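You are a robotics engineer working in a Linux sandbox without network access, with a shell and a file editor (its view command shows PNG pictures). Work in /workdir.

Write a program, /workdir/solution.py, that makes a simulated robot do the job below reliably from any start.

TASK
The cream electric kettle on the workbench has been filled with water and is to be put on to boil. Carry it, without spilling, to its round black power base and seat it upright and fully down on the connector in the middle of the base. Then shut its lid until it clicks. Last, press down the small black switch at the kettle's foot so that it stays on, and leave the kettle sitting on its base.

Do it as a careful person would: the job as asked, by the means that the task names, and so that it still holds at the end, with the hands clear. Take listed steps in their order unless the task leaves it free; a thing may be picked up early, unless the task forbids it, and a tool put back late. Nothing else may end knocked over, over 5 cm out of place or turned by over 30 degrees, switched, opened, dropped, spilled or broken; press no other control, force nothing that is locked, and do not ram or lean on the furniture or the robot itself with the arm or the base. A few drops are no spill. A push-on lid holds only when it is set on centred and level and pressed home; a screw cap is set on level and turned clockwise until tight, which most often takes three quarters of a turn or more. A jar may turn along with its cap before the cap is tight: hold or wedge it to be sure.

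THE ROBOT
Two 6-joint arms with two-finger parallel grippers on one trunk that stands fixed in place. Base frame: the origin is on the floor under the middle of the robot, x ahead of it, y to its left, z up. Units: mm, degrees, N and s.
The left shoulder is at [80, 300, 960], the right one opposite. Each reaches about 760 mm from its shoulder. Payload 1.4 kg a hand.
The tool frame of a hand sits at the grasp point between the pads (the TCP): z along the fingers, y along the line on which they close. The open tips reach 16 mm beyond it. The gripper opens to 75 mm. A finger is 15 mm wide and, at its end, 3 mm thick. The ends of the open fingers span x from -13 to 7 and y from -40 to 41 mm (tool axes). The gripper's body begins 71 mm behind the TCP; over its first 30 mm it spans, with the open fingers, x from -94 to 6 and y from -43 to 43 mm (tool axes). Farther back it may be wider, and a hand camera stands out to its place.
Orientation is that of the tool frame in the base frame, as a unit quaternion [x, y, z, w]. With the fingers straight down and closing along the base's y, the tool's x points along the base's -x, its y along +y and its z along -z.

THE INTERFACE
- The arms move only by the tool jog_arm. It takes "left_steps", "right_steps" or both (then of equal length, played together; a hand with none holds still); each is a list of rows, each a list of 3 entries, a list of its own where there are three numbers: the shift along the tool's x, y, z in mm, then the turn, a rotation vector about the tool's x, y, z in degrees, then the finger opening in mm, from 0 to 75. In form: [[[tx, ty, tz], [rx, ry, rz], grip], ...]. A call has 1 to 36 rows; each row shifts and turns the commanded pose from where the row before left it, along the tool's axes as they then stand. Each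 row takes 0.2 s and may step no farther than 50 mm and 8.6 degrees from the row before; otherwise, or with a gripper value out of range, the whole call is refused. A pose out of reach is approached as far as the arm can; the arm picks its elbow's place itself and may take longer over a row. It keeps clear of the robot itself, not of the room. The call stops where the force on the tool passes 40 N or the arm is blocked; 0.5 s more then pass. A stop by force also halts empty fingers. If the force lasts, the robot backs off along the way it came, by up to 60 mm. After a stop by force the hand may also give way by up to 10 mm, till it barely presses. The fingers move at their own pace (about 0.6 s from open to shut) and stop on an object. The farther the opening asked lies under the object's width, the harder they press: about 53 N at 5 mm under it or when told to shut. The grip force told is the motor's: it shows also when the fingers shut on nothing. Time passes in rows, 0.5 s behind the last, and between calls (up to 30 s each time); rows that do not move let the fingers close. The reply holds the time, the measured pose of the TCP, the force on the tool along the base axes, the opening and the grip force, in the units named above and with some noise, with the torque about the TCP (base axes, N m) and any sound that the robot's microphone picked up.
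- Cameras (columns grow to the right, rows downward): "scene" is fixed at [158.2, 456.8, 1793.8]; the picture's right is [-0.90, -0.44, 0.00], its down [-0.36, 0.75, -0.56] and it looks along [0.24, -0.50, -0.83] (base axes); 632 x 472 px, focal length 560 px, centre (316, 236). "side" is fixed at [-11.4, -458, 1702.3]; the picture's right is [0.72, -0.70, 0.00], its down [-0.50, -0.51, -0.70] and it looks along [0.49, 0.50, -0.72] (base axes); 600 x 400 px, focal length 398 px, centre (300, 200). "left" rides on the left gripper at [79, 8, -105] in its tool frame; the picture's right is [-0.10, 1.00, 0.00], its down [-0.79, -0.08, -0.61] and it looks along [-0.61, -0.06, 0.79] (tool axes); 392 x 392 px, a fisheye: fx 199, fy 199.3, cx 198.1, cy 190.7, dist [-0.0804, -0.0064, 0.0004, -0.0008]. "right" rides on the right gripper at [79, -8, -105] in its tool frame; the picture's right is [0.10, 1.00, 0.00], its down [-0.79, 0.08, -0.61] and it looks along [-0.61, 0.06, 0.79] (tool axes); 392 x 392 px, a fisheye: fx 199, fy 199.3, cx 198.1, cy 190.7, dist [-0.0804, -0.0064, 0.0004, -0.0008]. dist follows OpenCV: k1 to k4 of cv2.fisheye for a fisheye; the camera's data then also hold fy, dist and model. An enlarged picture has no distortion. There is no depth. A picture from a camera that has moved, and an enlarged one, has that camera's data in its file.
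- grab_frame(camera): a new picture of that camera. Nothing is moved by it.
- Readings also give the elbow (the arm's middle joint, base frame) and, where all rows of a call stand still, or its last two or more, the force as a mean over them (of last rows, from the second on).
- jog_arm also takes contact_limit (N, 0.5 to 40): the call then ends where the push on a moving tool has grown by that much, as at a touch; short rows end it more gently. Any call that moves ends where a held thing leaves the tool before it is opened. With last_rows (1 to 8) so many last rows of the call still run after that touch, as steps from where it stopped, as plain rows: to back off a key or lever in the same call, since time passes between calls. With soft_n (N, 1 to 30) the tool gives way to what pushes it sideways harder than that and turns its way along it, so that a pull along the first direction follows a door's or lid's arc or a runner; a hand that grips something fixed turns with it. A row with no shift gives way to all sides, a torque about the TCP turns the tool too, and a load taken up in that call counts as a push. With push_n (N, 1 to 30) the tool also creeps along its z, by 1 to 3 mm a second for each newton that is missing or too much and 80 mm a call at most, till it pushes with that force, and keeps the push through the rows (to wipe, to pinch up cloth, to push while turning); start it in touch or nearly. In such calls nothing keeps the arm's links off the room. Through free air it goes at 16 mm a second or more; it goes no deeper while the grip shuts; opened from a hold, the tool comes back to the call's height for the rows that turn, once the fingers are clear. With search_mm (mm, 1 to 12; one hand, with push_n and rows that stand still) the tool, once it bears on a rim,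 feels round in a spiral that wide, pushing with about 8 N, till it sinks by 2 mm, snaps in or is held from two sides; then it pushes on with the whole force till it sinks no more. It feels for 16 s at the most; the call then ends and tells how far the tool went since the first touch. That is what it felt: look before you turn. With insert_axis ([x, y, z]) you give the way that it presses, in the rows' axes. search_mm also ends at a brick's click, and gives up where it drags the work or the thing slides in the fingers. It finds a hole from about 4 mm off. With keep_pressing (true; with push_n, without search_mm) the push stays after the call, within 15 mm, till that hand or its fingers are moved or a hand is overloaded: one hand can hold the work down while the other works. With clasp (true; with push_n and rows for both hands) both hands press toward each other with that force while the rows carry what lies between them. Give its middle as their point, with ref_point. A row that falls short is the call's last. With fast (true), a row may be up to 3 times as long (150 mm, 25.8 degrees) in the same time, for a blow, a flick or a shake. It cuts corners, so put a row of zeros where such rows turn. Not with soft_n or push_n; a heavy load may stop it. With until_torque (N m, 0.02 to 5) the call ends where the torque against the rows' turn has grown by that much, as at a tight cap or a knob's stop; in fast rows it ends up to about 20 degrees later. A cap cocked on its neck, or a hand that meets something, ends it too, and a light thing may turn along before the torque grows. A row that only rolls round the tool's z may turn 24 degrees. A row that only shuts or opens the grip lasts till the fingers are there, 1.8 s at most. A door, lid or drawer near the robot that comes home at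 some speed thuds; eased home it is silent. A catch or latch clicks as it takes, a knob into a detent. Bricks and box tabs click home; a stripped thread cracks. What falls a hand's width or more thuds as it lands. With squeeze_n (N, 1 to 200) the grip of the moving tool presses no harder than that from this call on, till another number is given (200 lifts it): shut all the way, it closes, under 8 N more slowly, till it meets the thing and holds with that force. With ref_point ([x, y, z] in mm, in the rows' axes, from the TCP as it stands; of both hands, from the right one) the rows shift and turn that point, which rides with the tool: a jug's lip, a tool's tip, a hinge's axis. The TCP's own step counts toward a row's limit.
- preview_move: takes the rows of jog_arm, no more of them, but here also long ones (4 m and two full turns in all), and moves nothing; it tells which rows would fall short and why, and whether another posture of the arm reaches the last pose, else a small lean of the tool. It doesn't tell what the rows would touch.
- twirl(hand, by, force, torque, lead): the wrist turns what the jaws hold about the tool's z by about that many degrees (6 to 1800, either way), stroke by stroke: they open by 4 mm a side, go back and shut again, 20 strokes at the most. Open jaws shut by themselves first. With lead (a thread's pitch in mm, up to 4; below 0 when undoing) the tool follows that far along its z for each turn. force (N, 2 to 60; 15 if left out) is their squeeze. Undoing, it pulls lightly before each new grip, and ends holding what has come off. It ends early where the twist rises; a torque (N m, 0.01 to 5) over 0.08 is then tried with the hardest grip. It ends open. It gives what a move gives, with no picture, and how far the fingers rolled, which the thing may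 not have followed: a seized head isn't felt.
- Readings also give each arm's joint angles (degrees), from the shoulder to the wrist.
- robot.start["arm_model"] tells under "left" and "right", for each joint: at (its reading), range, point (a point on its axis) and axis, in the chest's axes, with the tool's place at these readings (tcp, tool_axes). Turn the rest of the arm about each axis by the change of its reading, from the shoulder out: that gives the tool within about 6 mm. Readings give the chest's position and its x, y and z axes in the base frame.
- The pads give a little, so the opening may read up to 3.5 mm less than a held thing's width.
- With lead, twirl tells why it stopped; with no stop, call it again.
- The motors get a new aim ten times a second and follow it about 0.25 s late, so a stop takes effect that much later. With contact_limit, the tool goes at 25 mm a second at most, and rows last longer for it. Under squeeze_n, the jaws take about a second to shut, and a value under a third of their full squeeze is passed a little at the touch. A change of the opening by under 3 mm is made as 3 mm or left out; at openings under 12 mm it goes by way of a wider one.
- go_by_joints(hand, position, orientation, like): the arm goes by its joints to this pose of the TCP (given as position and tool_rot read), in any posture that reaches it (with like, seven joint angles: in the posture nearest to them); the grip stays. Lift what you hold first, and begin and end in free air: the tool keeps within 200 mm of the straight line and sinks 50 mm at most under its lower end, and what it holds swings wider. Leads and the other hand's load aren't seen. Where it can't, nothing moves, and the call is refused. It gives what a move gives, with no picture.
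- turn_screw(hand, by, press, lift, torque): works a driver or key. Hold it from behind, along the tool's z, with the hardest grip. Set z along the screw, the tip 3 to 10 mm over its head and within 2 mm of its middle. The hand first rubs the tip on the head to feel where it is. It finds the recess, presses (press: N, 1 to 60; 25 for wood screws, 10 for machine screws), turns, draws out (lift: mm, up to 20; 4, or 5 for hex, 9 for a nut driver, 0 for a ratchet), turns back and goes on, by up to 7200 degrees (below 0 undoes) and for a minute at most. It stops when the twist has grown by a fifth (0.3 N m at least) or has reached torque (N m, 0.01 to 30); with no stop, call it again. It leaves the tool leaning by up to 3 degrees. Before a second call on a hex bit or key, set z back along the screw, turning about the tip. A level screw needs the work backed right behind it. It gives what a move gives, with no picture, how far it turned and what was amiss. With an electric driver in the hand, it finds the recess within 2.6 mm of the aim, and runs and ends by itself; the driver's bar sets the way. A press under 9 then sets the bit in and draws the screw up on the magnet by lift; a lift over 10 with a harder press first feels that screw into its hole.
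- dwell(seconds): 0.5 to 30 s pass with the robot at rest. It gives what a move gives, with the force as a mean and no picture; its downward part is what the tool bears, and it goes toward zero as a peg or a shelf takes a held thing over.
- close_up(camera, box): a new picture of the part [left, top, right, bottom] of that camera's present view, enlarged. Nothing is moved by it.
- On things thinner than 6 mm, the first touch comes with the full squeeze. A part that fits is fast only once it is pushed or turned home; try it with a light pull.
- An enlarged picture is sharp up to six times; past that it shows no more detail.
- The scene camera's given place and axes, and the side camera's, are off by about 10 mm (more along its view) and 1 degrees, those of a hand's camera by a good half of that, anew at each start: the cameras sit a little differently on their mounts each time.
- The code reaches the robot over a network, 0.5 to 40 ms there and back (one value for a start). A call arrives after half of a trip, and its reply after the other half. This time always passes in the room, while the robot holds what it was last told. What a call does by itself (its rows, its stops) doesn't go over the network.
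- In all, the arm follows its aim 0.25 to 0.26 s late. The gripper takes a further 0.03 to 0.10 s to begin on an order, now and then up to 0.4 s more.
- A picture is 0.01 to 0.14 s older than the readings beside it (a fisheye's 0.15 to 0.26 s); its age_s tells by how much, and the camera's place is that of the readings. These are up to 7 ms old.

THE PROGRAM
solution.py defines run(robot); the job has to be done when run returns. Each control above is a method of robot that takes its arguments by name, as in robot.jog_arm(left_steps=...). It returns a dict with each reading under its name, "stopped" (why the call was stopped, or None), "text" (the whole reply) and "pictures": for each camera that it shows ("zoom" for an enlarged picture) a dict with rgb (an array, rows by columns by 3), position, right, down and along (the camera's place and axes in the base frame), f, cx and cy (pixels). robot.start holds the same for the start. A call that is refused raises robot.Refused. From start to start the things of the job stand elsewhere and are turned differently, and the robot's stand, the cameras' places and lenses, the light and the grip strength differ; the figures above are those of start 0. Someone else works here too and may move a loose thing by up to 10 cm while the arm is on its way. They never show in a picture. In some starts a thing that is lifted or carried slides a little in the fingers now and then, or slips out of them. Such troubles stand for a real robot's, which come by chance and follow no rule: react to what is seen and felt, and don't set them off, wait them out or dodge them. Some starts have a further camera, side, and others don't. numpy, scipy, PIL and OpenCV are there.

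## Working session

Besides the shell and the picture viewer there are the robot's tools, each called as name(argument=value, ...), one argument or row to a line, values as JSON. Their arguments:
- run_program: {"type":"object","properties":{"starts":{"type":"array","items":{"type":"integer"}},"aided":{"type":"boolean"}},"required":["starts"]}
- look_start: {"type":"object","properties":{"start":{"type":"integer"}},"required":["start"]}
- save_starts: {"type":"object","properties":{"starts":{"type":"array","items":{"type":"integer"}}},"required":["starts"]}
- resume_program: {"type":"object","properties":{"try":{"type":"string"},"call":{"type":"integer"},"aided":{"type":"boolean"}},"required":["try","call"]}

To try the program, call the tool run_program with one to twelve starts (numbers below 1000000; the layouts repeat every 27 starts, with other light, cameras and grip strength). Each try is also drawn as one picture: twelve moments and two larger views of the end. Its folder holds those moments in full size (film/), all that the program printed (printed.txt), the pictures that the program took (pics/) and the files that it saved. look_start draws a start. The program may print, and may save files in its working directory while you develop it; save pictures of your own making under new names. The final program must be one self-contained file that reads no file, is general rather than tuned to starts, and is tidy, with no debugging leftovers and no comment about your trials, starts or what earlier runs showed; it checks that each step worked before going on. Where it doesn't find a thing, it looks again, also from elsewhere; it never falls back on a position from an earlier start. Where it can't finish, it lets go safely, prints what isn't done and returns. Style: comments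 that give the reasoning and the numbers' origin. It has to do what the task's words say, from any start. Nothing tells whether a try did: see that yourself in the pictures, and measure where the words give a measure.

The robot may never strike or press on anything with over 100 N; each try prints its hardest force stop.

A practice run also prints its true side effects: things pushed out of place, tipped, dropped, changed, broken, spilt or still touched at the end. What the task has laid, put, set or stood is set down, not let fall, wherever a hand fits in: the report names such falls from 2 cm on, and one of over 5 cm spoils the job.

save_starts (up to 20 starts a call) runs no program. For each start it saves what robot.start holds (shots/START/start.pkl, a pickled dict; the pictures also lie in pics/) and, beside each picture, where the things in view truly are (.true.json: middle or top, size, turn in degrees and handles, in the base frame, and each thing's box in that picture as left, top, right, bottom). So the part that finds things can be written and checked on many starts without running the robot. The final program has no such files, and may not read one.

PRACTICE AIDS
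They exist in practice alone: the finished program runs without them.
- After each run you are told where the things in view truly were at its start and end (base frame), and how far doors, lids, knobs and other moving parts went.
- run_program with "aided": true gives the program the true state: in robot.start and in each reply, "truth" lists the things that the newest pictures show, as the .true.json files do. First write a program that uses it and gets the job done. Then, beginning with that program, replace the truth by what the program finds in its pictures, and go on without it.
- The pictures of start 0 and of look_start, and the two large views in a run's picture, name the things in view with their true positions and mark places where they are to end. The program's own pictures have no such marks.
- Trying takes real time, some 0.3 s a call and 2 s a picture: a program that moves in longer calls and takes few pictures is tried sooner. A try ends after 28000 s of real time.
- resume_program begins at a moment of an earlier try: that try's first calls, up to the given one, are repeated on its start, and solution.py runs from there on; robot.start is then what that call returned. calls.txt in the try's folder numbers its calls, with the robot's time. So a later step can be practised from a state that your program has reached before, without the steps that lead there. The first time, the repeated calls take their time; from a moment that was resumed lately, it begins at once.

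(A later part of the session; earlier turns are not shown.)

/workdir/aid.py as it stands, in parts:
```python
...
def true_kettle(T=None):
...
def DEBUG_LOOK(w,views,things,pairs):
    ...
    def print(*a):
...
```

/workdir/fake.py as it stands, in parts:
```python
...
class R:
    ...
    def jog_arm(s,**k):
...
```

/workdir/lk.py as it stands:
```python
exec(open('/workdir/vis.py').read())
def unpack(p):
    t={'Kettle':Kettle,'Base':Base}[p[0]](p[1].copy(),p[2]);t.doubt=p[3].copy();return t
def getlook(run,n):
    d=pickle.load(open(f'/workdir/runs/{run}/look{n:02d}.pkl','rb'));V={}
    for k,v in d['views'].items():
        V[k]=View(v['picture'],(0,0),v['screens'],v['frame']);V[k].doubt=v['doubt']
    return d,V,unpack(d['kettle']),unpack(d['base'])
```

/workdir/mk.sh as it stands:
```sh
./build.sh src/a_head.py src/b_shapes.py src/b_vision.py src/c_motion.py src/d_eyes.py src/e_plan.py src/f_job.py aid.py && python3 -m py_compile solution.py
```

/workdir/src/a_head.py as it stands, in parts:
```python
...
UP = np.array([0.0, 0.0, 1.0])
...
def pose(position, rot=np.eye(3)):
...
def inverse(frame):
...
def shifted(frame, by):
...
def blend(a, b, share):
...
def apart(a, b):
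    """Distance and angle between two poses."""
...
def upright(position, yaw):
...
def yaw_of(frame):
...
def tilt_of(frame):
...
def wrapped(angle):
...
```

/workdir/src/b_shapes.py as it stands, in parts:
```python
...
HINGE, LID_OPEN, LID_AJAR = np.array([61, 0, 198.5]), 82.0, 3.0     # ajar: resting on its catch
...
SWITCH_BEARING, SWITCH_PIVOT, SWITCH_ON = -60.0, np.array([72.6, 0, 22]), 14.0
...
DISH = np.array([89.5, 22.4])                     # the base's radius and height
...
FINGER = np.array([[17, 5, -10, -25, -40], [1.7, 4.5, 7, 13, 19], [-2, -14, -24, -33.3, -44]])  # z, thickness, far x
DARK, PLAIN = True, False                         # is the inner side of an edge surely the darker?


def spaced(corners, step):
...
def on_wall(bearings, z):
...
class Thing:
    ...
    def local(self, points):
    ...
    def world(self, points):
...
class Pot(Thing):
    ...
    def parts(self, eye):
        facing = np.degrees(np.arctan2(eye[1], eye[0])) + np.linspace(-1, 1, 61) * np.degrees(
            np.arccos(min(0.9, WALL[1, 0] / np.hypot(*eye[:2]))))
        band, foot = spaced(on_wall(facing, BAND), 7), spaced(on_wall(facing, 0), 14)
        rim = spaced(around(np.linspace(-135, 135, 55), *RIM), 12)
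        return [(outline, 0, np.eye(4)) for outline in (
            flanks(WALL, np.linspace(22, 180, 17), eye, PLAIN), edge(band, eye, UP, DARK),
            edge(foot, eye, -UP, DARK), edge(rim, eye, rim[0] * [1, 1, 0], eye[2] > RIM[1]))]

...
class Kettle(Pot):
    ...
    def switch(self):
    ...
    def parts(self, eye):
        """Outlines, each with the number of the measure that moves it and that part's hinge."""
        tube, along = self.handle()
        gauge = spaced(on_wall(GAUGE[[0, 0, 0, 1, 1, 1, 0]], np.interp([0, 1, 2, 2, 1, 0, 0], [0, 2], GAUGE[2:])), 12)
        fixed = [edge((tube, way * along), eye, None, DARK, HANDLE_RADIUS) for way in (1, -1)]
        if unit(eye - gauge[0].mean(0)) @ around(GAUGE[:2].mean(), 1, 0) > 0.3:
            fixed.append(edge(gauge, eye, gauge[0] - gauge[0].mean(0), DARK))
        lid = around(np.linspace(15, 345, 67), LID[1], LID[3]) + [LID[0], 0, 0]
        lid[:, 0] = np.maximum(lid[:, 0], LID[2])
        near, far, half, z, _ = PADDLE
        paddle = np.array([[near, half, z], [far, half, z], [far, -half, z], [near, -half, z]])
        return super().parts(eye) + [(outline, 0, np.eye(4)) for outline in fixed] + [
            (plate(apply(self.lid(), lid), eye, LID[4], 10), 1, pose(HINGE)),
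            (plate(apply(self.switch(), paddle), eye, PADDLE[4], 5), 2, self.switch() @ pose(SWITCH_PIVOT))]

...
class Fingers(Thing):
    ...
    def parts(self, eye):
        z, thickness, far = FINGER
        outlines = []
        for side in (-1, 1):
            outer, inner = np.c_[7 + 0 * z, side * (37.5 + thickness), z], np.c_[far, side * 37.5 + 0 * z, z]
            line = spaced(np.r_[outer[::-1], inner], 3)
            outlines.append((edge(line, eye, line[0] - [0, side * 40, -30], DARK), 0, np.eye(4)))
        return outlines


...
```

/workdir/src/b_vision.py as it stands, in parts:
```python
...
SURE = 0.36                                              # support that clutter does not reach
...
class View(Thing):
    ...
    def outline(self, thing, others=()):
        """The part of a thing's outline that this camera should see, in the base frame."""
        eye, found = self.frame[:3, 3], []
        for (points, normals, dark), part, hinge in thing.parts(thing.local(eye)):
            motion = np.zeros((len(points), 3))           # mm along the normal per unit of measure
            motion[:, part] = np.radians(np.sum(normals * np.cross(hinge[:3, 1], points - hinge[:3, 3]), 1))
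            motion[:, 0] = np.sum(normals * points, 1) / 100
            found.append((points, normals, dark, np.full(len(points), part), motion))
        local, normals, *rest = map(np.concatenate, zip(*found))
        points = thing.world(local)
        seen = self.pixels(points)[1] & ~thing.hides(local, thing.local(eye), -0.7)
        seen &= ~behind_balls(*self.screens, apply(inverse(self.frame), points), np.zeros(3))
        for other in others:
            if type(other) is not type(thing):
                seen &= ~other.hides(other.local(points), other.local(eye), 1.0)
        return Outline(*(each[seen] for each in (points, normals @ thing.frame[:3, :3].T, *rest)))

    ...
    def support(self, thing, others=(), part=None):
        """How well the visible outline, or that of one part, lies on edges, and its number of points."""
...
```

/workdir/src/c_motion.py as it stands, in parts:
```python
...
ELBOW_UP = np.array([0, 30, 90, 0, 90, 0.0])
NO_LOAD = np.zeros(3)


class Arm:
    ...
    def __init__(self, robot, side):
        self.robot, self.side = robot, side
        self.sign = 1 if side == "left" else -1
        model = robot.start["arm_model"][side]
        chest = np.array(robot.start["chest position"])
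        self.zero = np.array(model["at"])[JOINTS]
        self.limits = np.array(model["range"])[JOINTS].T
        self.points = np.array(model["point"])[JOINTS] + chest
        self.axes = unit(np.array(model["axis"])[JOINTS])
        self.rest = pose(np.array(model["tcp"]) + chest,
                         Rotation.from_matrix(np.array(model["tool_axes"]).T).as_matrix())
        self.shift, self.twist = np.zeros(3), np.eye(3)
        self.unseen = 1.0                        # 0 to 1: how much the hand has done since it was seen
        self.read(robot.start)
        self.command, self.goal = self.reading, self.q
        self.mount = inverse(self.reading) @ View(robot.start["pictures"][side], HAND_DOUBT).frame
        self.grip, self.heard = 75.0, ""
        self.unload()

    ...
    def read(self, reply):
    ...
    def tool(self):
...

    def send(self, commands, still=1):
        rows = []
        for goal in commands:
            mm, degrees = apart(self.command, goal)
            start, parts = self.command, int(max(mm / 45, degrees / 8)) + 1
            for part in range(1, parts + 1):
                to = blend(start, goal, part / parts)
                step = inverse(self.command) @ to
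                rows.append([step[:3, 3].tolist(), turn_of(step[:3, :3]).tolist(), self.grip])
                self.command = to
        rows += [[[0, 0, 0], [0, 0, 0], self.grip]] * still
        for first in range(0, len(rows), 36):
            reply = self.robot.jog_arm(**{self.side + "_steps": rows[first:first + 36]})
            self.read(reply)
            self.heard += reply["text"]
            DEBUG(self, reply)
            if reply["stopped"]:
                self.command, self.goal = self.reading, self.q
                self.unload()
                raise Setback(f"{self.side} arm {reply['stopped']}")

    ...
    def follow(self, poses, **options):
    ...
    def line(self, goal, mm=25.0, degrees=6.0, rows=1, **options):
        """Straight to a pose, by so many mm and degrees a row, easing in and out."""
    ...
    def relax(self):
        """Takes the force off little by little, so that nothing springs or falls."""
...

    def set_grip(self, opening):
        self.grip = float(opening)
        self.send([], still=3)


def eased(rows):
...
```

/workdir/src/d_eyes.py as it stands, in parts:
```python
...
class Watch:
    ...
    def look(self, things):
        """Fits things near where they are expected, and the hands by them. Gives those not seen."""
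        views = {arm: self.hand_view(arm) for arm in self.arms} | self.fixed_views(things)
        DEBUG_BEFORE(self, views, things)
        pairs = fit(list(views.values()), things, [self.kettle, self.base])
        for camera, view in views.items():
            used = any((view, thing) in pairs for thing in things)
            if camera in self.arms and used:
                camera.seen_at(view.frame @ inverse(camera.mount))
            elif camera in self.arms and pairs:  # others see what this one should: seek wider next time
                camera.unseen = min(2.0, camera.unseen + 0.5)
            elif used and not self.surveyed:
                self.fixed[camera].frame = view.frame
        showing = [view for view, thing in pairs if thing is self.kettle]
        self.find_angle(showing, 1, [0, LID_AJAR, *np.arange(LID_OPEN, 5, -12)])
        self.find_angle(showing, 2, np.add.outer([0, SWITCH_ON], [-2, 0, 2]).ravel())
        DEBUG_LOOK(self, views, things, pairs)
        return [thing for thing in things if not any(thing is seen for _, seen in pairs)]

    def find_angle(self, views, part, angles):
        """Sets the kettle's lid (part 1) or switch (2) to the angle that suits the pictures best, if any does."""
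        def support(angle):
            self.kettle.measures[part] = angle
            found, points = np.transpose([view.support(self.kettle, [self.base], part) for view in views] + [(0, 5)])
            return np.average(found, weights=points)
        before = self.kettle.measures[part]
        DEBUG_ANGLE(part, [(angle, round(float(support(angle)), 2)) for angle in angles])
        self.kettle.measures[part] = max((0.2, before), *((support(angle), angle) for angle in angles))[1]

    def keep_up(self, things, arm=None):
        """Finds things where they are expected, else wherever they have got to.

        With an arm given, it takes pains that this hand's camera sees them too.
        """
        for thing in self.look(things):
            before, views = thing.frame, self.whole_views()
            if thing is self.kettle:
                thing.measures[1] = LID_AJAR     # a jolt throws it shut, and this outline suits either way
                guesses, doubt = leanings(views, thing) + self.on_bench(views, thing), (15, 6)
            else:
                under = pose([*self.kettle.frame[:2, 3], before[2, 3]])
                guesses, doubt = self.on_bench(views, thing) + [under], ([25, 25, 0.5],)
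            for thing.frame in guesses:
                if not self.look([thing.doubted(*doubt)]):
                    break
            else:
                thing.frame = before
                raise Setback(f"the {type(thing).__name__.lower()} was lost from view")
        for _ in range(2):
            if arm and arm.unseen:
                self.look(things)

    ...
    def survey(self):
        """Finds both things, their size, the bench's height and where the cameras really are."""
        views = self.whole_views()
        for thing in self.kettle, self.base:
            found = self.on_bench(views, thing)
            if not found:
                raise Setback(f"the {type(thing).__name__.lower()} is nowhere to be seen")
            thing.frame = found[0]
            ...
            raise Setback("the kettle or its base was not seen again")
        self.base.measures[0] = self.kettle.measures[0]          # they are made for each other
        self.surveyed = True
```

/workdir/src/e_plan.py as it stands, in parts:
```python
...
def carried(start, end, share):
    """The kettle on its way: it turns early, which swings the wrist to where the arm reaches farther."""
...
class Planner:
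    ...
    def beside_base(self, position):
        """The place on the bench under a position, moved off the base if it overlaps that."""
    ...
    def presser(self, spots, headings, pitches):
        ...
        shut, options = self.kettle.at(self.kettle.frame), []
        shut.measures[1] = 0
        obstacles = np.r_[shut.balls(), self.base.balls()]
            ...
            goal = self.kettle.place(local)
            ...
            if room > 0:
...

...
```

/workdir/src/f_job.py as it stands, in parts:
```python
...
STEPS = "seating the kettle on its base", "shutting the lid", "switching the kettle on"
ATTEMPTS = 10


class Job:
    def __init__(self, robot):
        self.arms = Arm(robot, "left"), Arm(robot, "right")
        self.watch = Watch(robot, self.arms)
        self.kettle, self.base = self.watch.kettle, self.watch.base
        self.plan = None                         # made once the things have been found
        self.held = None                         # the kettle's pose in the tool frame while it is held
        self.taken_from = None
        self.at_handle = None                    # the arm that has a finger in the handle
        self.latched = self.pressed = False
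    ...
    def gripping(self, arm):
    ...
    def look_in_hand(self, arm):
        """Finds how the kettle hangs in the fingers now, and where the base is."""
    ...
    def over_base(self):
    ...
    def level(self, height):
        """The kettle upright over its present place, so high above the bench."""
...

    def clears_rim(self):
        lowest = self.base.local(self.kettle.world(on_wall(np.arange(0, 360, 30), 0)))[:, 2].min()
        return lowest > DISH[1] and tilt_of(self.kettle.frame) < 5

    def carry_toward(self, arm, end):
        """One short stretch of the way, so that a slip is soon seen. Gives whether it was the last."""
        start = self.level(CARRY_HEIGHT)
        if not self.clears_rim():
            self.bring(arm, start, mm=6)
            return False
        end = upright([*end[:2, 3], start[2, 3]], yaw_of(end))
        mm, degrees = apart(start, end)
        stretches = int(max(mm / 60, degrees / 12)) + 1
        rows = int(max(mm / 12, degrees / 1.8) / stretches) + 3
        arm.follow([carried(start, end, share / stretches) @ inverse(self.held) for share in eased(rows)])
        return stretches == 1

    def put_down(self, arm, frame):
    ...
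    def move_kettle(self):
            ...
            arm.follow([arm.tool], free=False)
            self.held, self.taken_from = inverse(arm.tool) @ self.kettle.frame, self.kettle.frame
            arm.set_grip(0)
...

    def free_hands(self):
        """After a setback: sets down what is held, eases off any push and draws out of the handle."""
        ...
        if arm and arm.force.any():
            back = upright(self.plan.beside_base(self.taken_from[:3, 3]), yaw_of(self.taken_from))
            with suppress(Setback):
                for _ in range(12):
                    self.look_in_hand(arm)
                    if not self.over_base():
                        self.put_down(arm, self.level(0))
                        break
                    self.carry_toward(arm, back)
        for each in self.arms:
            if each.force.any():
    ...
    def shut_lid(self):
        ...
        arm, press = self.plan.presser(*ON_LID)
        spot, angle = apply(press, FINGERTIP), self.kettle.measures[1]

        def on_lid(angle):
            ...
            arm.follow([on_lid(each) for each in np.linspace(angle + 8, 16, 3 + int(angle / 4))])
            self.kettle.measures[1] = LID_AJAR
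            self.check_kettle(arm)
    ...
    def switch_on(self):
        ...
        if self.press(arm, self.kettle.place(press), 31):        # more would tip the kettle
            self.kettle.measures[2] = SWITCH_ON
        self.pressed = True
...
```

```bash
cd /workdir && cp -r src src_bak1 && python3 - <<'E'
import re
s=open('src/b_shapes.py').read()
s=s.replace('''DARK, PLAIN = True, False                         # is the inner side of an edge surely the darker?
''','''DARK, PLAIN = True, False                         # is the inner side of an edge surely the darker?
OF_BODY, OF_LID, OF_SWITCH, OF_HANDLE = range(4)  # the parts of an outline; the gauge counts as handle
''')
s=s.replace("return [(outline, 0, np.eye(4)) for outline in (","return [(outline, OF_BODY, None) for outline in (")
s=s.replace("[(outline, 0, np.eye(4)) for outline in fixed]","[(outline, OF_HANDLE, None) for outline in fixed]")
s=s.replace("LID[4], 10), 1, pose(HINGE))","LID[4], 10), OF_LID, pose(HINGE))").replace("PADDLE[4], 5), 2, self.switch()","PADDLE[4], 5), OF_SWITCH, self.switch()")
s=s.replace("DARK), 0, np.eye(4)))","DARK), OF_BODY, None))")
s=s.replace('''"""Outlines, each with the number of the measure that moves it and that part's hinge."""''','''"""Outlines, each with the part it belongs to and that part's hinge, if it has one."""''')
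open('src/b_shapes.py','w').write(s)
s=open('src/b_vision.py').read()
s=s.replace('''            motion[:, part] = np.radians(np.sum(normals * np.cross(hinge[:3, 1], points - hinge[:3, 3]), 1))
            motion[:, 0] = np.sum(normals * points, 1) / 100
''','''            motion[:, OF_BODY] = np.sum(normals * points, 1) / 100
            if hinge is not None:
                motion[:, part] = np.radians(np.sum(normals * np.cross(hinge[:3, 1], points - hinge[:3, 3]), 1))
''')
open('src/b_vision.py','w').write(s)
E
cat > t10.py <<'E'
exec(open('/workdir/lk.py').read())
import os
good=[];bad=[]
for pre in sys.argv[1:]:
  for run in sorted(glob.glob(f'runs/{pre}*')):
    run=os.path.basename(run)
    for n in range(1,60):
        if not os.path.exists(f'runs/{run}/look{n:02d}.pkl'): break
        d,V,K,B=getlook(run,n)
        if 'Kettle' not in d['things'] or 'kettle' not in d['truth']: continue
        K2,B2=unpack(d['after']['kettle']),unpack(d['after']['base'])
        if np.allclose(K2.frame,K.frame): continue
        r=[]
        for k,v in V.items():
            v.frame=d['after']['views'][k]
            if v.support(K2,[K2,B2])[0]>0.32: r.append((k,*v.support(K2,[K2,B2],3)))
        if not r: continue
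        avg=np.average([x[1] for x in r],weights=[x[2]+1e-6 for x in r]);N=sum(x[2] for x in r)
        err=wrapped(yaw_of(K2.frame)-yaw_of(true_kettle(d['truth'])))
        (good if abs(err)<5 else bad).append((round(avg,2),N,run,n,round(err),[(k[:2],round(float(s),2),c) for k,s,c in r]))
good.sort();bad.sort()
print(len(good),len(bad))
for g in good[:15]: print(g)
print('fewest points');
for g in sorted(good,key=lambda g:g[1])[:6]: print(g)
print('BAD')
for g in bad[-8:]: print(g)
E
python3 t10.py 016 018
```

```text
249 52
(np.float64(0.48), 82, '018_start1', 6, 1, [('le', 0.36, 33), ('ri', 0.62, 36), ('sc', 0.38, 13)])
(np.float64(0.48), 159, '018_start2', 20, 0, [('le', 0.26, 75), ('ri', 0.33, 9), ('sc', 0.72, 75)])
(np.float64(0.5), 75, '018_start14', 11, 0, [('le', 0.39, 35), ('ri', 0.64, 24), ('sc', 0.53, 16)])
(np.float64(0.5), 75, '018_start14', 15, 0, [('le', 0.41, 32), ('ri', 0.62, 24), ('sc', 0.48, 19)])
(np.float64(0.5), 78, '016_start3', 7, 0, [('le', 0.6, 25), ('ri', 0.42, 25), ('sc', 0.08, 2), ('si', 0.5, 26)])
(np.float64(0.5), 78, '018_start14', 10, 0, [('le', 0.41, 38), ('ri', 0.61, 24), ('sc', 0.54, 16)])
(np.float64(0.51), 76, '016_start3', 8, 0, [('le', 0.6, 26), ('ri', 0.46, 24), ('sc', 0.47, 2), ('si', 0.45, 24)])
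(np.float64(0.51), 90, '018_start16', 13, 1, [('le', 0.61, 27), ('ri', 0.44, 39), ('sc', 0.49, 24)])
(np.float64(0.51), 91, '018_start1', 10, 0, [('le', 0.41, 39), ('ri', 0.61, 30), ('sc', 0.56, 22)])
(np.float64(0.51), 131, '016_start12', 3, 0, [('le', 0.07, 4), ('ri', 0.54, 68), ('sc', 0.52, 48), ('si', 0.46, 11)])
(np.float64(0.51), 157, '016_start12', 27, 0, [('le', 0.37, 75), ('ri', 0.72, 7), ('sc', 0.0, 0), ('si', 0.64, 75)])
(np.float64(0.52), 75, '018_start14', 12, 1, [('le', 0.47, 34), ('ri', 0.6, 24), ('sc', 0.52, 17)])
(np.float64(0.52), 76, '016_start12', 19, 0, [('le', 0.59, 24), ('ri', 0.56, 25), ('sc', 0.45, 25), ('si', 0.16, 2)])
(np.float64(0.52), 77, '016_start12', 10, 0, [('le', 0.53, 26), ('ri', 0.58, 27), ('sc', 0.44, 22), ('si', 0.39, 2)])
(np.float64(0.52), 83, '016_start18', 7, 0, [('le', 0.62, 24), ('ri', 0.45, 33), ('sc', -0.03, 2), ('si', 0.55, 24)])
fewest points
(np.float64(0.55), 46, '016_start12', 9, 1, [('le', -0.03, 1), ('ri', 0.63, 24), ('sc', 0.5, 19), ('si', 0.27, 2)])
(np.float64(0.59), 48, '018_start2', 7, 1, [('le', 0.67, 24), ('ri', 0.56, 22), ('sc', 0.07, 2)])
(np.float64(0.6), 48, '016_start12', 8, 0, [('le', 0.22, 4), ('ri', 0.56, 25), ('sc', 0.81, 17), ('si', 0.08, 2)])
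(np.float64(0.58), 49, '016_start12', 7, 1, [('le', 0.11, 4), ('ri', 0.58, 25), ('sc', 0.77, 18), ('si', -0.1, 2)])
(np.float64(0.57), 50, '018_start2', 9, 1, [('le', 0.59, 28), ('ri', 0.59, 20), ('sc', 0.0, 2)])
(np.float64(0.66), 51, '018_start14', 18, 0, [('le', 0.66, 47), ('ri', 0.76, 4), ('sc', 0.0, 0)])
BAD
(np.float64(0.23), 52, '018_start1', 34, 54, [('le', 0.23, 52)])
(np.float64(0.23), 52, '018_start1', 35, 54, [('le', 0.23, 52)])
(np.float64(0.59), 28, '016_start1', 12, -12, [('ri', 0.59, 28)])
(np.float64(0.6), 28, '016_start1', 13, -12, [('ri', 0.6, 28)])
(np.float64(0.61), 28, '016_start1', 8, -11, [('ri', 0.61, 28)])
(np.float64(0.62), 29, '016_start1', 11, -8, [('ri', 0.62, 29)])
(np.float64(0.63), 29, '016_start1', 9, -9, [('ri', 0.63, 29)])
(np.float64(0.66), 28, '016_start1', 10, -8, [('ri', 0.66, 28)])
```

```bash
cd /workdir && python3 - <<'E'
def sub(f,a,b):
    s=open(f).read(); assert s.count(a)==1,(f,a,s.count(a)); open(f,'w').write(s.replace(a,b))
f='src/d_eyes.py'
sub(f,'''        self.find_angle(showing, 1, [0, LID_AJAR, *np.arange(LID_OPEN, 5, -12)])
        self.find_angle(showing, 2, np.add.outer([0, SWITCH_ON], [-2, 0, 2]).ravel())
        DEBUG_LOOK''','''        if self.support(showing, OF_HANDLE) > SURE - 0.04:
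            self.find_angle(showing, OF_LID, [0, LID_AJAR, *np.arange(LID_OPEN, 5, -12)])
            self.find_angle(showing, OF_SWITCH, np.add.outer([0, SWITCH_ON], [-2, 0, 2]).ravel())
        else:                                    # the round body fits however wrongly it is turned
            pairs = [(view, thing) for view, thing in pairs if thing is not self.kettle]
        DEBUG_LOOK''')
sub(f,'''    def find_angle(self, views, part, angles):
        """Sets the kettle's lid (part 1) or switch (2) to the angle that suits the pictures best, if any does."""
        def support(angle):
            self.kettle.measures[part] = angle
            found, points = np.transpose([view.support(self.kettle, [self.base], part) for view in views] + [(0, 5)])
            return np.average(found, weights=points)
''','''    def support(self, views, part):
        """How well the pictures bear out a part of the kettle; a few points alone count for little."""
        found, points = np.transpose([view.support(self.kettle, [self.base], part) for view in views] + [(0, 5)])
        return np.average(found, weights=points)

    def find_angle(self, views, part, angles):
        """Sets the kettle's lid or switch to the angle that suits the pictures best, if any does."""
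        def support(angle):
            self.kettle.measures[part] = angle
            return self.support(views, part)
''')
sub(f,'thing.measures[1] = LID_AJAR     #','thing.measures[OF_LID] = LID_AJAR        #')
sub(f,'self.base.measures[0] = self.kettle.measures[0]          #','self.base.measures[OF_BODY] = self.kettle.measures[OF_BODY]      #')
f='src/c_motion.py'
sub(f,'self.grip, self.heard = 75.0, ""','self.grip, self.squeeze, self.heard = 75.0, FULL_SQUEEZE, ""')
sub(f,'NO_LOAD = np.zeros(3)\n','NO_LOAD = np.zeros(3)\nFULL_SQUEEZE = 200                           # the value that lifts the limit\n')
sub(f,'jog_arm(**{self.side + "_steps": rows[first:first + 36]})','jog_arm(**{self.side + "_steps": rows[first:first + 36]}, **options)')
sub(f,'def send(self, commands, still=1):','def send(self, commands, still=1, **options):')
sub(f,'self.grip, self.squeeze, self.heard = 75.0, FULL_SQUEEZE, ""','self.grip, self.heard = 75.0, ""')
sub(f,'''    def set_grip(self, opening):
        self.grip = float(opening)
        self.send([], still=3)''','''    def set_grip(self, opening, squeeze=FULL_SQUEEZE):
        self.grip = float(opening)
        self.send([], still=3, squeeze_n=squeeze)''')
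f='src/e_plan.py'
sub(f,'shut.measures[1] = 0','shut.measures[OF_LID] = 0')
f='src/f_job.py'
sub(f,'self.kettle.measures[1]\n','self.kettle.measures[OF_LID]\n')
sub(f,'self.kettle.measures[1] = LID_AJAR','self.kettle.measures[OF_LID] = LID_AJAR')
sub(f,'self.kettle.measures[2] = SWITCH_ON','self.kettle.measures[OF_SWITCH] = SWITCH_ON')
sub(f,'        self.taken_from = None\n','        self.taken_at = None                     # the tool pose at which it was gripped\n')
sub(f,'self.held, self.taken_from = inverse(arm.tool) @ self.kettle.frame, self.kettle.frame','self.held, self.taken_at = inverse(arm.tool) @ self.kettle.frame, arm.tool')
sub(f,'''    def clears_rim(self):
        lowest = self.base.local(self.kettle.world(on_wall(np.arange(0, 360, 30), 0)))[:, 2].min()
        return lowest > DISH[1] and tilt_of(self.kettle.frame) < 5
''','''    def lowest(self):
        """The height of the kettle's lowest point above the bench."""
        return self.base.local(self.kettle.world(on_wall(np.arange(0, 360, 30), 0)))[:, 2].min()
''')
sub(f,'        if not self.clears_rim():\n','        if self.lowest() < DISH[1] or tilt_of(self.kettle.frame) > 5:\n')
sub(f,'''    def free_hands(self):''','''    def take_off_base(self, arm):
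        """Carries the kettle clear of the base just as it hangs, back the way it came."""
        for _ in range(10):
            self.look_in_hand(arm)
            if not self.over_base():
                return
            goal = arm.tool
            if self.lowest() > DISH[1]:
                there = (self.taken_at @ self.held)[:3, 3]
                back = shifted(self.taken_at, self.plan.beside_base(there) - there)
                goal = blend(goal, back, 1 / stretches(goal, back))
            goal[2, 3] = arm.tool[2, 3] + DISH[1] + 7 - self.lowest()
            arm.line(goal, mm=8, degrees=2, rows=3)

    def stand_down(self, arm):
        """Lowers the kettle and leads it upright: let go on its edge, it would roll off like a coin."""
        arm.line(shifted(arm.tool, -(self.lowest() + 3) * UP), mm=4, rows=2)
        arm.relax()
        for _ in range(3):
            self.look_in_hand(arm)
            if tilt_of(self.kettle.frame) < 2:
                return
            arm.set_grip(0, LOOSE_SQUEEZE)
            arm.line(pose((self.level(0) @ inverse(self.held))[:3, 3], arm.tool[:3, :3]), mm=3, free=False)

    def free_hands(self):''')
sub(f,'''            back = upright(self.plan.beside_base(self.taken_from[:3, 3]), yaw_of(self.taken_from))
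            with suppress(Setback):
                for _ in range(12):
                    self.look_in_hand(arm)
                    if not self.over_base():
                        self.put_down(arm, self.level(0))
                        break
                    self.carry_toward(arm, back)
''','''            for step in self.take_off_base, self.stand_down:
                with suppress(Setback):
                    if self.gripping(arm):
                        step(arm)
''')
sub(f,'''        mm, degrees = apart(start, end)
        stretches = int(max(mm / 60, degrees / 12)) + 1
        rows = int(max(mm / 12, degrees / 1.8) / stretches) + 3
        arm.follow([carried(start, end, share / stretches) @ inverse(self.held) for share in eased(rows)])
        return stretches == 1''','''        (mm, degrees), left = apart(start, end), stretches(start, end)
        rows = int(max(mm / 12, degrees / 1.8) / left) + 3
        arm.follow([carried(start, end, share / left) @ inverse(self.held) for share in eased(rows)])
        return left == 1''')
sub(f,'''"""One short stretch of the way, so that a slip is soon seen. Gives whether it was the last."""''','''"""One stretch of the way. Gives whether it was the last."""''')
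sub(f,'''ATTEMPTS = 10
''','''ATTEMPTS = 10
LOOSE_SQUEEZE = 10       # N: steadies the handle, yet the kettle's weight turns it between the pads


def stretches(start, end):
    """A carry is cut into short stretches with a look after each, so that a slip is soon seen."""
    mm, degrees = apart(start, end)
    return int(max(mm / 60, degrees / 12)) + 1
''')
E
./mk.sh; grep -n "measures\[[012]\]" src/*
```

```text
src/b_shapes.py:109:        return apply(inverse(self.frame), points) * 100 / self.measures[0]
src/b_shapes.py:112:        return apply(self.frame, np.asarray(points) * self.measures[0] / 100)
src/b_shapes.py:141:        return hinged(HINGE, self.measures[1])
src/b_shapes.py:144:        return upright([0, 0, 0], SWITCH_BEARING) @ hinged(SWITCH_PIVOT, self.measures[2])
```

run_program(
  starts=[1,4,5,6],
  aided=true,
)

```text
start 1: the program ran to its end; ended at 276 s after 282 calls; force stops 0; side effects: none; picture: runs/019_start1/film.png
truly, at the start (base frame, mm): kettle middle [567.0, -5.0, 951.0], turned 178.0 degrees; kettle base top [597.0, -229.0, 870.0], turned 3.0 degrees; kettle lid middle [545.0, -5.0, 1110.0], turned to 81.9 degrees (shut 0.0, open 82.0); kettle switch middle [546.0, 92.0, 875.0], turned to -0.0 degrees (shut 0.0, open 14.0); plastic sheet middle [482.0, 268.0, 854.0], turned -88.0 degrees; blister mould middle [477.0, 413.0, 857.0], turned -88.0 degrees; kettle base middle [597.0, -229.0, 865.0], turned -177.0 degrees; vacuum former power switch middle [627.0, 364.0, 895.0], turned to -12.0 degrees (shut -12.0, open 12.0); vacuum former vacuum key middle [633.0, 214.0, 895.0], slid to -0.0 (shut 0.0, open 3.0); tea drawer middle [590.0, -338.0, 718.0], slid to 0.0 (shut 0.0, open 330.0); radio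 middle [583.0, -468.0, 949.0], turned -88.0 degrees; scenery drawer middle [569.0, 192.0, 718.0], slid to 0.0 (shut 0.0, open 330.0); radio volume knob middle [533.0, -522.0, 909.0], turned to 0.0 degrees (shut 0.0, open 270.0); filament spool middle [480.0, 579.0, 886.0], turned 122.0 degrees; radio tuning knob middle [535.0, -569.0, 909.0], turned to 0.0 degrees (shut 0.0, open 270.0); vacuum former middle [742.0, 278.0, 899.0], turned -88.0 degrees
truly, at the end (base frame, mm): kettle middle [565.0, -234.0, 967.0], turned -176.0 degrees; kettle base top [596.0, -230.0, 870.0], turned 3.0 degrees; kettle lid middle [593.0, -232.0, 1068.0], turned to -0.0 degrees (shut 0.0, open 82.0); kettle switch middle [534.0, -140.0, 882.0], turned to 14.0 degrees (shut 0.0, open 14.0); plastic sheet middle [482.0, 268.0, 854.0], turned -88.0 degrees; blister mould middle [477.0, 413.0, 857.0], turned -88.0 degrees; radio middle [583.0, -468.0, 949.0], turned -88.0 degrees; radio volume knob middle [533.0, -522.0, 909.0], turned to 0.0 degrees (shut 0.0, open 270.0); vacuum former power switch middle [627.0, 364.0, 895.0], turned to -12.0 degrees (shut -12.0, open 12.0); vacuum former vacuum key middle [633.0, 214.0, 895.0], slid to -0.0 (shut 0.0, open 3.0); kettle base middle [596.0, -230.0, 865.0], turned -177.0 degrees; filament spool middle [480.0, 579.0, 886.0], turned 122.0 degrees; radio tuning knob middle [535.0, -569.0, 909.0], turned to 0.0 degrees (shut 0.0, open 270.0)
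truly, parts that move: kettle lid turns from 0 (shut) to 82 (open) degrees: 81.9 at the start, -0 to 81.9 on the way, -0 at the end; kettle switch turns from 0 (shut) to 14 (open) degrees: -0 at the start, -0 to 14 on the way, 14 at the end; vacuum former power switch turns from -12 (shut) to 12 (open) degrees: -12 at the start, -12 to -12 on the way, -12 at the end; vacuum former vacuum key slides from 0 (shut) to 3 (open) mm: -0 at the start, -0 to -0 on the way, -0 at the end; tea drawer slides from 0 (shut) to 330 (open) mm: 0 at the start, 0 to 0 on the way, 0 at the end; scenery drawer slides from 0 (shut) to 330 (open) mm: 0 at the start, 0 to 0 on the way, 0 at the end; radio volume knob turns from 0 (shut) to 270 (open) degrees: 0 at the start, 0 to 0 on the way, 0 at the end; radio tuning knob turns from 0 (shut) to 270 (open) degrees: 0 at the start, 0 to 0 on the way, 0 at the end
Setback: the base was lost from view
Setback: the base was lost from view
The kettle sits on its base, shut and switched on.

start 4: the program ran to its end; ended at 146 s after 133 calls; force stops 0; side effects: none; picture: runs/019_start4/film.png
truly, at the start (base frame, mm): kettle middle [589.0, 139.0, 966.0], turned -84.0 degrees; kettle base top [673.0, -84.0, 885.0], turned 98.0 degrees; kettle lid middle [591.0, 118.0, 1124.0], turned to 81.9 degrees (shut 0.0, open 82.0); kettle switch middle [495.0, 106.0, 890.0], turned to -0.0 degrees (shut 0.0, open 14.0); plastic sheet middle [540.0, 350.0, 869.0], turned -83.0 degrees; blister mould middle [523.0, 494.0, 871.0], turned -83.0 degrees; scenery drawer middle [632.0, 280.0, 733.0], slid to 0.0 (shut 0.0, open 330.0); radio volume knob middle [654.0, -435.0, 924.0], turned to 0.0 degrees (shut 0.0,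 open 270.0); vacuum former vacuum key middle [695.0, 307.0, 910.0], slid to -0.0 (shut 0.0, open 3.0); radio middle [699.0, -377.0, 964.0], turned -83.0 degrees; vacuum former power switch middle [677.0, 456.0, 909.0], turned to -12.0 degrees (shut -12.0, open 12.0); radio tuning knob middle [659.0, -481.0, 924.0], turned to 0.0 degrees (shut 0.0, open 270.0); tea drawer middle [695.0, -246.0, 733.0], slid to 0.0 (shut 0.0, open 330.0); kettle base middle [673.0, -84.0, 879.0], turned -82.0 degrees; filament spool middle [514.0, 659.0, 900.0], turned 127.0 degrees; vacuum former middle [798.0, 380.0, 914.0], turned -83.0 degrees
truly, at the end (base frame, mm): kettle middle [640.0, -86.0, 982.0], turned -175.0 degrees; kettle base top [673.0, -84.0, 885.0], turned 98.0 degrees; kettle lid middle [668.0, -84.0, 1083.0], turned to -0.0 degrees (shut 0.0, open 82.0); kettle switch middle [609.0, 8.0, 897.0], turned to 14.0 degrees (shut 0.0, open 14.0); plastic sheet middle [540.0, 350.0, 869.0], turned -83.0 degrees; radio volume knob middle [654.0, -435.0, 924.0], turned to 0.0 degrees (shut 0.0, open 270.0); blister mould middle [523.0, 494.0, 871.0], turned -83.0 degrees; radio middle [699.0, -377.0, 964.0], turned -83.0 degrees
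truly, parts that move: kettle lid turns from 0 (shut) to 82 (open) degrees: 81.9 at the start, -0 to 81.9 on the way, -0 at the end; kettle switch turns from 0 (shut) to 14 (open) degrees: -0 at the start, -0 to 14 on the way, 14 at the end; scenery drawer slides from 0 (shut) to 330 (open) mm: 0 at the start, 0 to 0 on the way, 0 at the end; radio volume knob turns from 0 (shut) to 270 (open) degrees: 0 at the start, 0 to 0 on the way, 0 at the end; vacuum former vacuum key slides from 0 (shut) to 3 (open) mm: -0 at the start, -0 to -0 on the way, -0 at the end; vacuum former power switch turns from -12 (shut) to 12 (open) degrees: -12 at the start, -12 to -12 on the way, -12 at the end; radio tuning knob turns from 0 (shut) to 270 (open) degrees: 0 at the start, 0 to 0 on the way, 0 at the end; tea drawer slides from 0 (shut) to 330 (open) mm: 0 at the start, 0 to 0 on the way, 0 at the end
The kettle sits on its base, shut and switched on.

start 5: the program ran to its end; ended at 132 s after 114 calls; force stops 0; side effects: none; picture: runs/019_start5/film.png
truly, at the start (base frame, mm): kettle middle [504.0, 143.0, 963.0], turned -177.0 degrees; kettle base top [610.0, -71.0, 882.0], turned -105.0 degrees; kettle lid middle [482.0, 141.0, 1121.0], turned to 81.9 degrees (shut 0.0, open 82.0); kettle switch middle [475.0, 238.0, 887.0], turned to -0.0 degrees (shut 0.0, open 14.0); plastic sheet middle [456.0, 362.0, 866.0], turned -84.0 degrees; blister mould middle [440.0, 506.0, 869.0], turned -84.0 degrees; radio volume knob middle [563.0, -423.0, 921.0], turned to 0.0 degrees (shut 0.0, open 270.0); vacuum former vacuum key middle [610.0, 318.0, 907.0], slid to -0.0 (shut 0.0, open 3.0); scenery drawer middle [548.0, 291.0, 730.0], slid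 to 0.0 (shut 0.0, open 330.0); radio middle [609.0, -366.0, 961.0], turned -84.0 degrees; radio tuning knob middle [568.0, -470.0, 921.0], turned to 0.0 degrees (shut 0.0, open 270.0); vacuum former power switch middle [593.0, 467.0, 907.0], turned to -12.0 degrees (shut -12.0, open 12.0); tea drawer middle [606.0, -235.0, 730.0], slid to 0.0 (shut 0.0, open 330.0); kettle base middle [610.0, -71.0, 877.0], turned 75.0 degrees; vacuum former middle [714.0, 390.0, 911.0], turned -84.0 degrees; vacuum former lid middle [727.0, 391.0, 977.0], turned to -0.0 degrees (shut 0.0, open 100.0)
truly, at the end (base frame, mm): kettle middle [582.0, -54.0, 979.0], turned 150.0 degrees; kettle base top [610.0, -71.0, 882.0], turned -105.0 degrees; kettle lid middle [606.0, -69.0, 1080.0], turned to -0.0 degrees (shut 0.0, open 82.0); kettle switch middle [609.0, 40.0, 894.0], turned to 14.0 degrees (shut 0.0, open 14.0); plastic sheet middle [456.0, 362.0, 866.0], turned -84.0 degrees; radio middle [609.0, -366.0, 961.0], turned -84.0 degrees; radio volume knob middle [563.0, -423.0, 921.0], turned to 0.0 degrees (shut 0.0, open 270.0); radio tuning knob middle [568.0, -470.0, 921.0], turned to 0.0 degrees (shut 0.0, open 270.0); vacuum former vacuum key middle [610.0, 318.0, 907.0], slid to -0.0 (shut 0.0, open 3.0); blister mould middle [440.0, 506.0, 869.0], turned -84.0 degrees; vacuum former power switch middle [593.0, 467.0, 907.0], turned to -12.0 degrees (shut -12.0, open 12.0)
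truly, parts that move: kettle lid turns from 0 (shut) to 82 (open) degrees: 81.9 at the start, -0 to 81.9 on the way, -0 at the end; kettle switch turns from 0 (shut) to 14 (open) degrees: -0 at the start, -0 to 14 on the way, 14 at the end; radio volume knob turns from 0 (shut) to 270 (open) degrees: 0 at the start, 0 to 0 on the way, 0 at the end; vacuum former vacuum key slides from 0 (shut) to 3 (open) mm: -0 at the start, -0 to -0 on the way, -0 at the end; scenery drawer slides from 0 (shut) to 330 (open) mm: 0 at the start, 0 to 0 on the way, 0 at the end; radio tuning knob turns from 0 (shut) to 270 (open) degrees: 0 at the start, 0 to 0 on the way, 0 at the end; vacuum former power switch turns from -12 (shut) to 12 (open) degrees: -12 at the start, -12 to -12 on the way, -12 at the end; tea drawer slides from 0 (shut) to 330 (open) mm: 0 at the start, 0 to 0 on the way, 0 at the end
The kettle sits on its base, shut and switched on.

start 6: the program ran to its end; ended at 141 s after 120 calls; force stops 0; side effects: none; picture: runs/019_start6/film.png
truly, at the start (base frame, mm): kettle middle [572.0, 81.0, 967.0], turned 177.0 degrees; kettle base top [634.0, -167.0, 886.0], turned 87.0 degrees; kettle lid middle [551.0, 81.0, 1126.0], turned to 81.9 degrees (shut 0.0, open 82.0); kettle switch middle [553.0, 178.0, 891.0], turned to -0.0 degrees (shut 0.0, open 14.0); plastic sheet middle [526.0, 306.0, 870.0], turned -91.0 degrees; blister mould middle [529.0, 451.0, 873.0], turned -91.0 degrees; scenery drawer middle [608.0, 224.0, 734.0], slid to 0.0 (shut 0.0, open 330.0); vacuum former vacuum key middle [674.0, 243.0, 911.0], slid to -0.0 (shut 0.0, open 3.0); vacuum former power switch middle [676.0, 393.0, 911.0], turned to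 -12.0 degrees (shut -12.0, open 12.0); radio volume knob middle [531.0, -486.0, 925.0], turned to 0.0 degrees (shut 0.0, open 270.0); radio middle [584.0, -435.0, 965.0], turned -91.0 degrees; radio tuning knob middle [530.0, -533.0, 925.0], turned to 0.0 degrees (shut 0.0, open 270.0); tea drawer middle [598.0, -306.0, 734.0], slid to 0.0 (shut 0.0, open 330.0); filament spool middle [542.0, 616.0, 902.0], turned 119.0 degrees; kettle base middle [634.0, -167.0, 881.0], turned -93.0 degrees; vacuum former middle [786.0, 301.0, 915.0], turned -91.0 degrees
truly, at the end (base frame, mm): kettle middle [606.0, -154.0, 983.0], turned 150.0 degrees; kettle base top [634.0, -167.0, 886.0], turned 87.0 degrees; kettle lid middle [629.0, -168.0, 1084.0], turned to -0.0 degrees (shut 0.0, open 82.0); kettle switch middle [633.0, -59.0, 898.0], turned to 14.0 degrees (shut 0.0, open 14.0); radio middle [584.0, -435.0, 965.0], turned -91.0 degrees; plastic sheet middle [526.0, 306.0, 870.0], turned -91.0 degrees; radio volume knob middle [531.0, -486.0, 925.0], turned to 0.0 degrees (shut 0.0, open 270.0); radio tuning knob middle [530.0, -533.0, 925.0], turned to 0.0 degrees (shut 0.0, open 270.0); blister mould middle [529.0, 451.0, 873.0], turned -91.0 degrees
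truly, parts that move: kettle lid turns from 0 (shut) to 82 (open) degrees: 81.9 at the start, -0 to 82 on the way, -0 at the end; kettle switch turns from 0 (shut) to 14 (open) degrees: -0 at the start, -0 to 14 on the way, 14 at the end; scenery drawer slides from 0 (shut) to 330 (open) mm: 0 at the start, 0 to 0 on the way, 0 at the end; vacuum former vacuum key slides from 0 (shut) to 3 (open) mm: -0 at the start, -0 to -0 on the way, -0 at the end; vacuum former power switch turns from -12 (shut) to 12 (open) degrees: -12 at the start, -12 to -12 on the way, -12 at the end; radio volume knob turns from 0 (shut) to 270 (open) degrees: 0 at the start, 0 to 0 on the way, 0 at the end; radio tuning knob turns from 0 (shut) to 270 (open) degrees: 0 at the start, 0 to 0 on the way, 0 at the end; tea drawer slides from 0 (shut) to 330 (open) mm: 0 at the start, 0 to 0 on the way, 0 at the end
The kettle sits on its base, shut and switched on.
```

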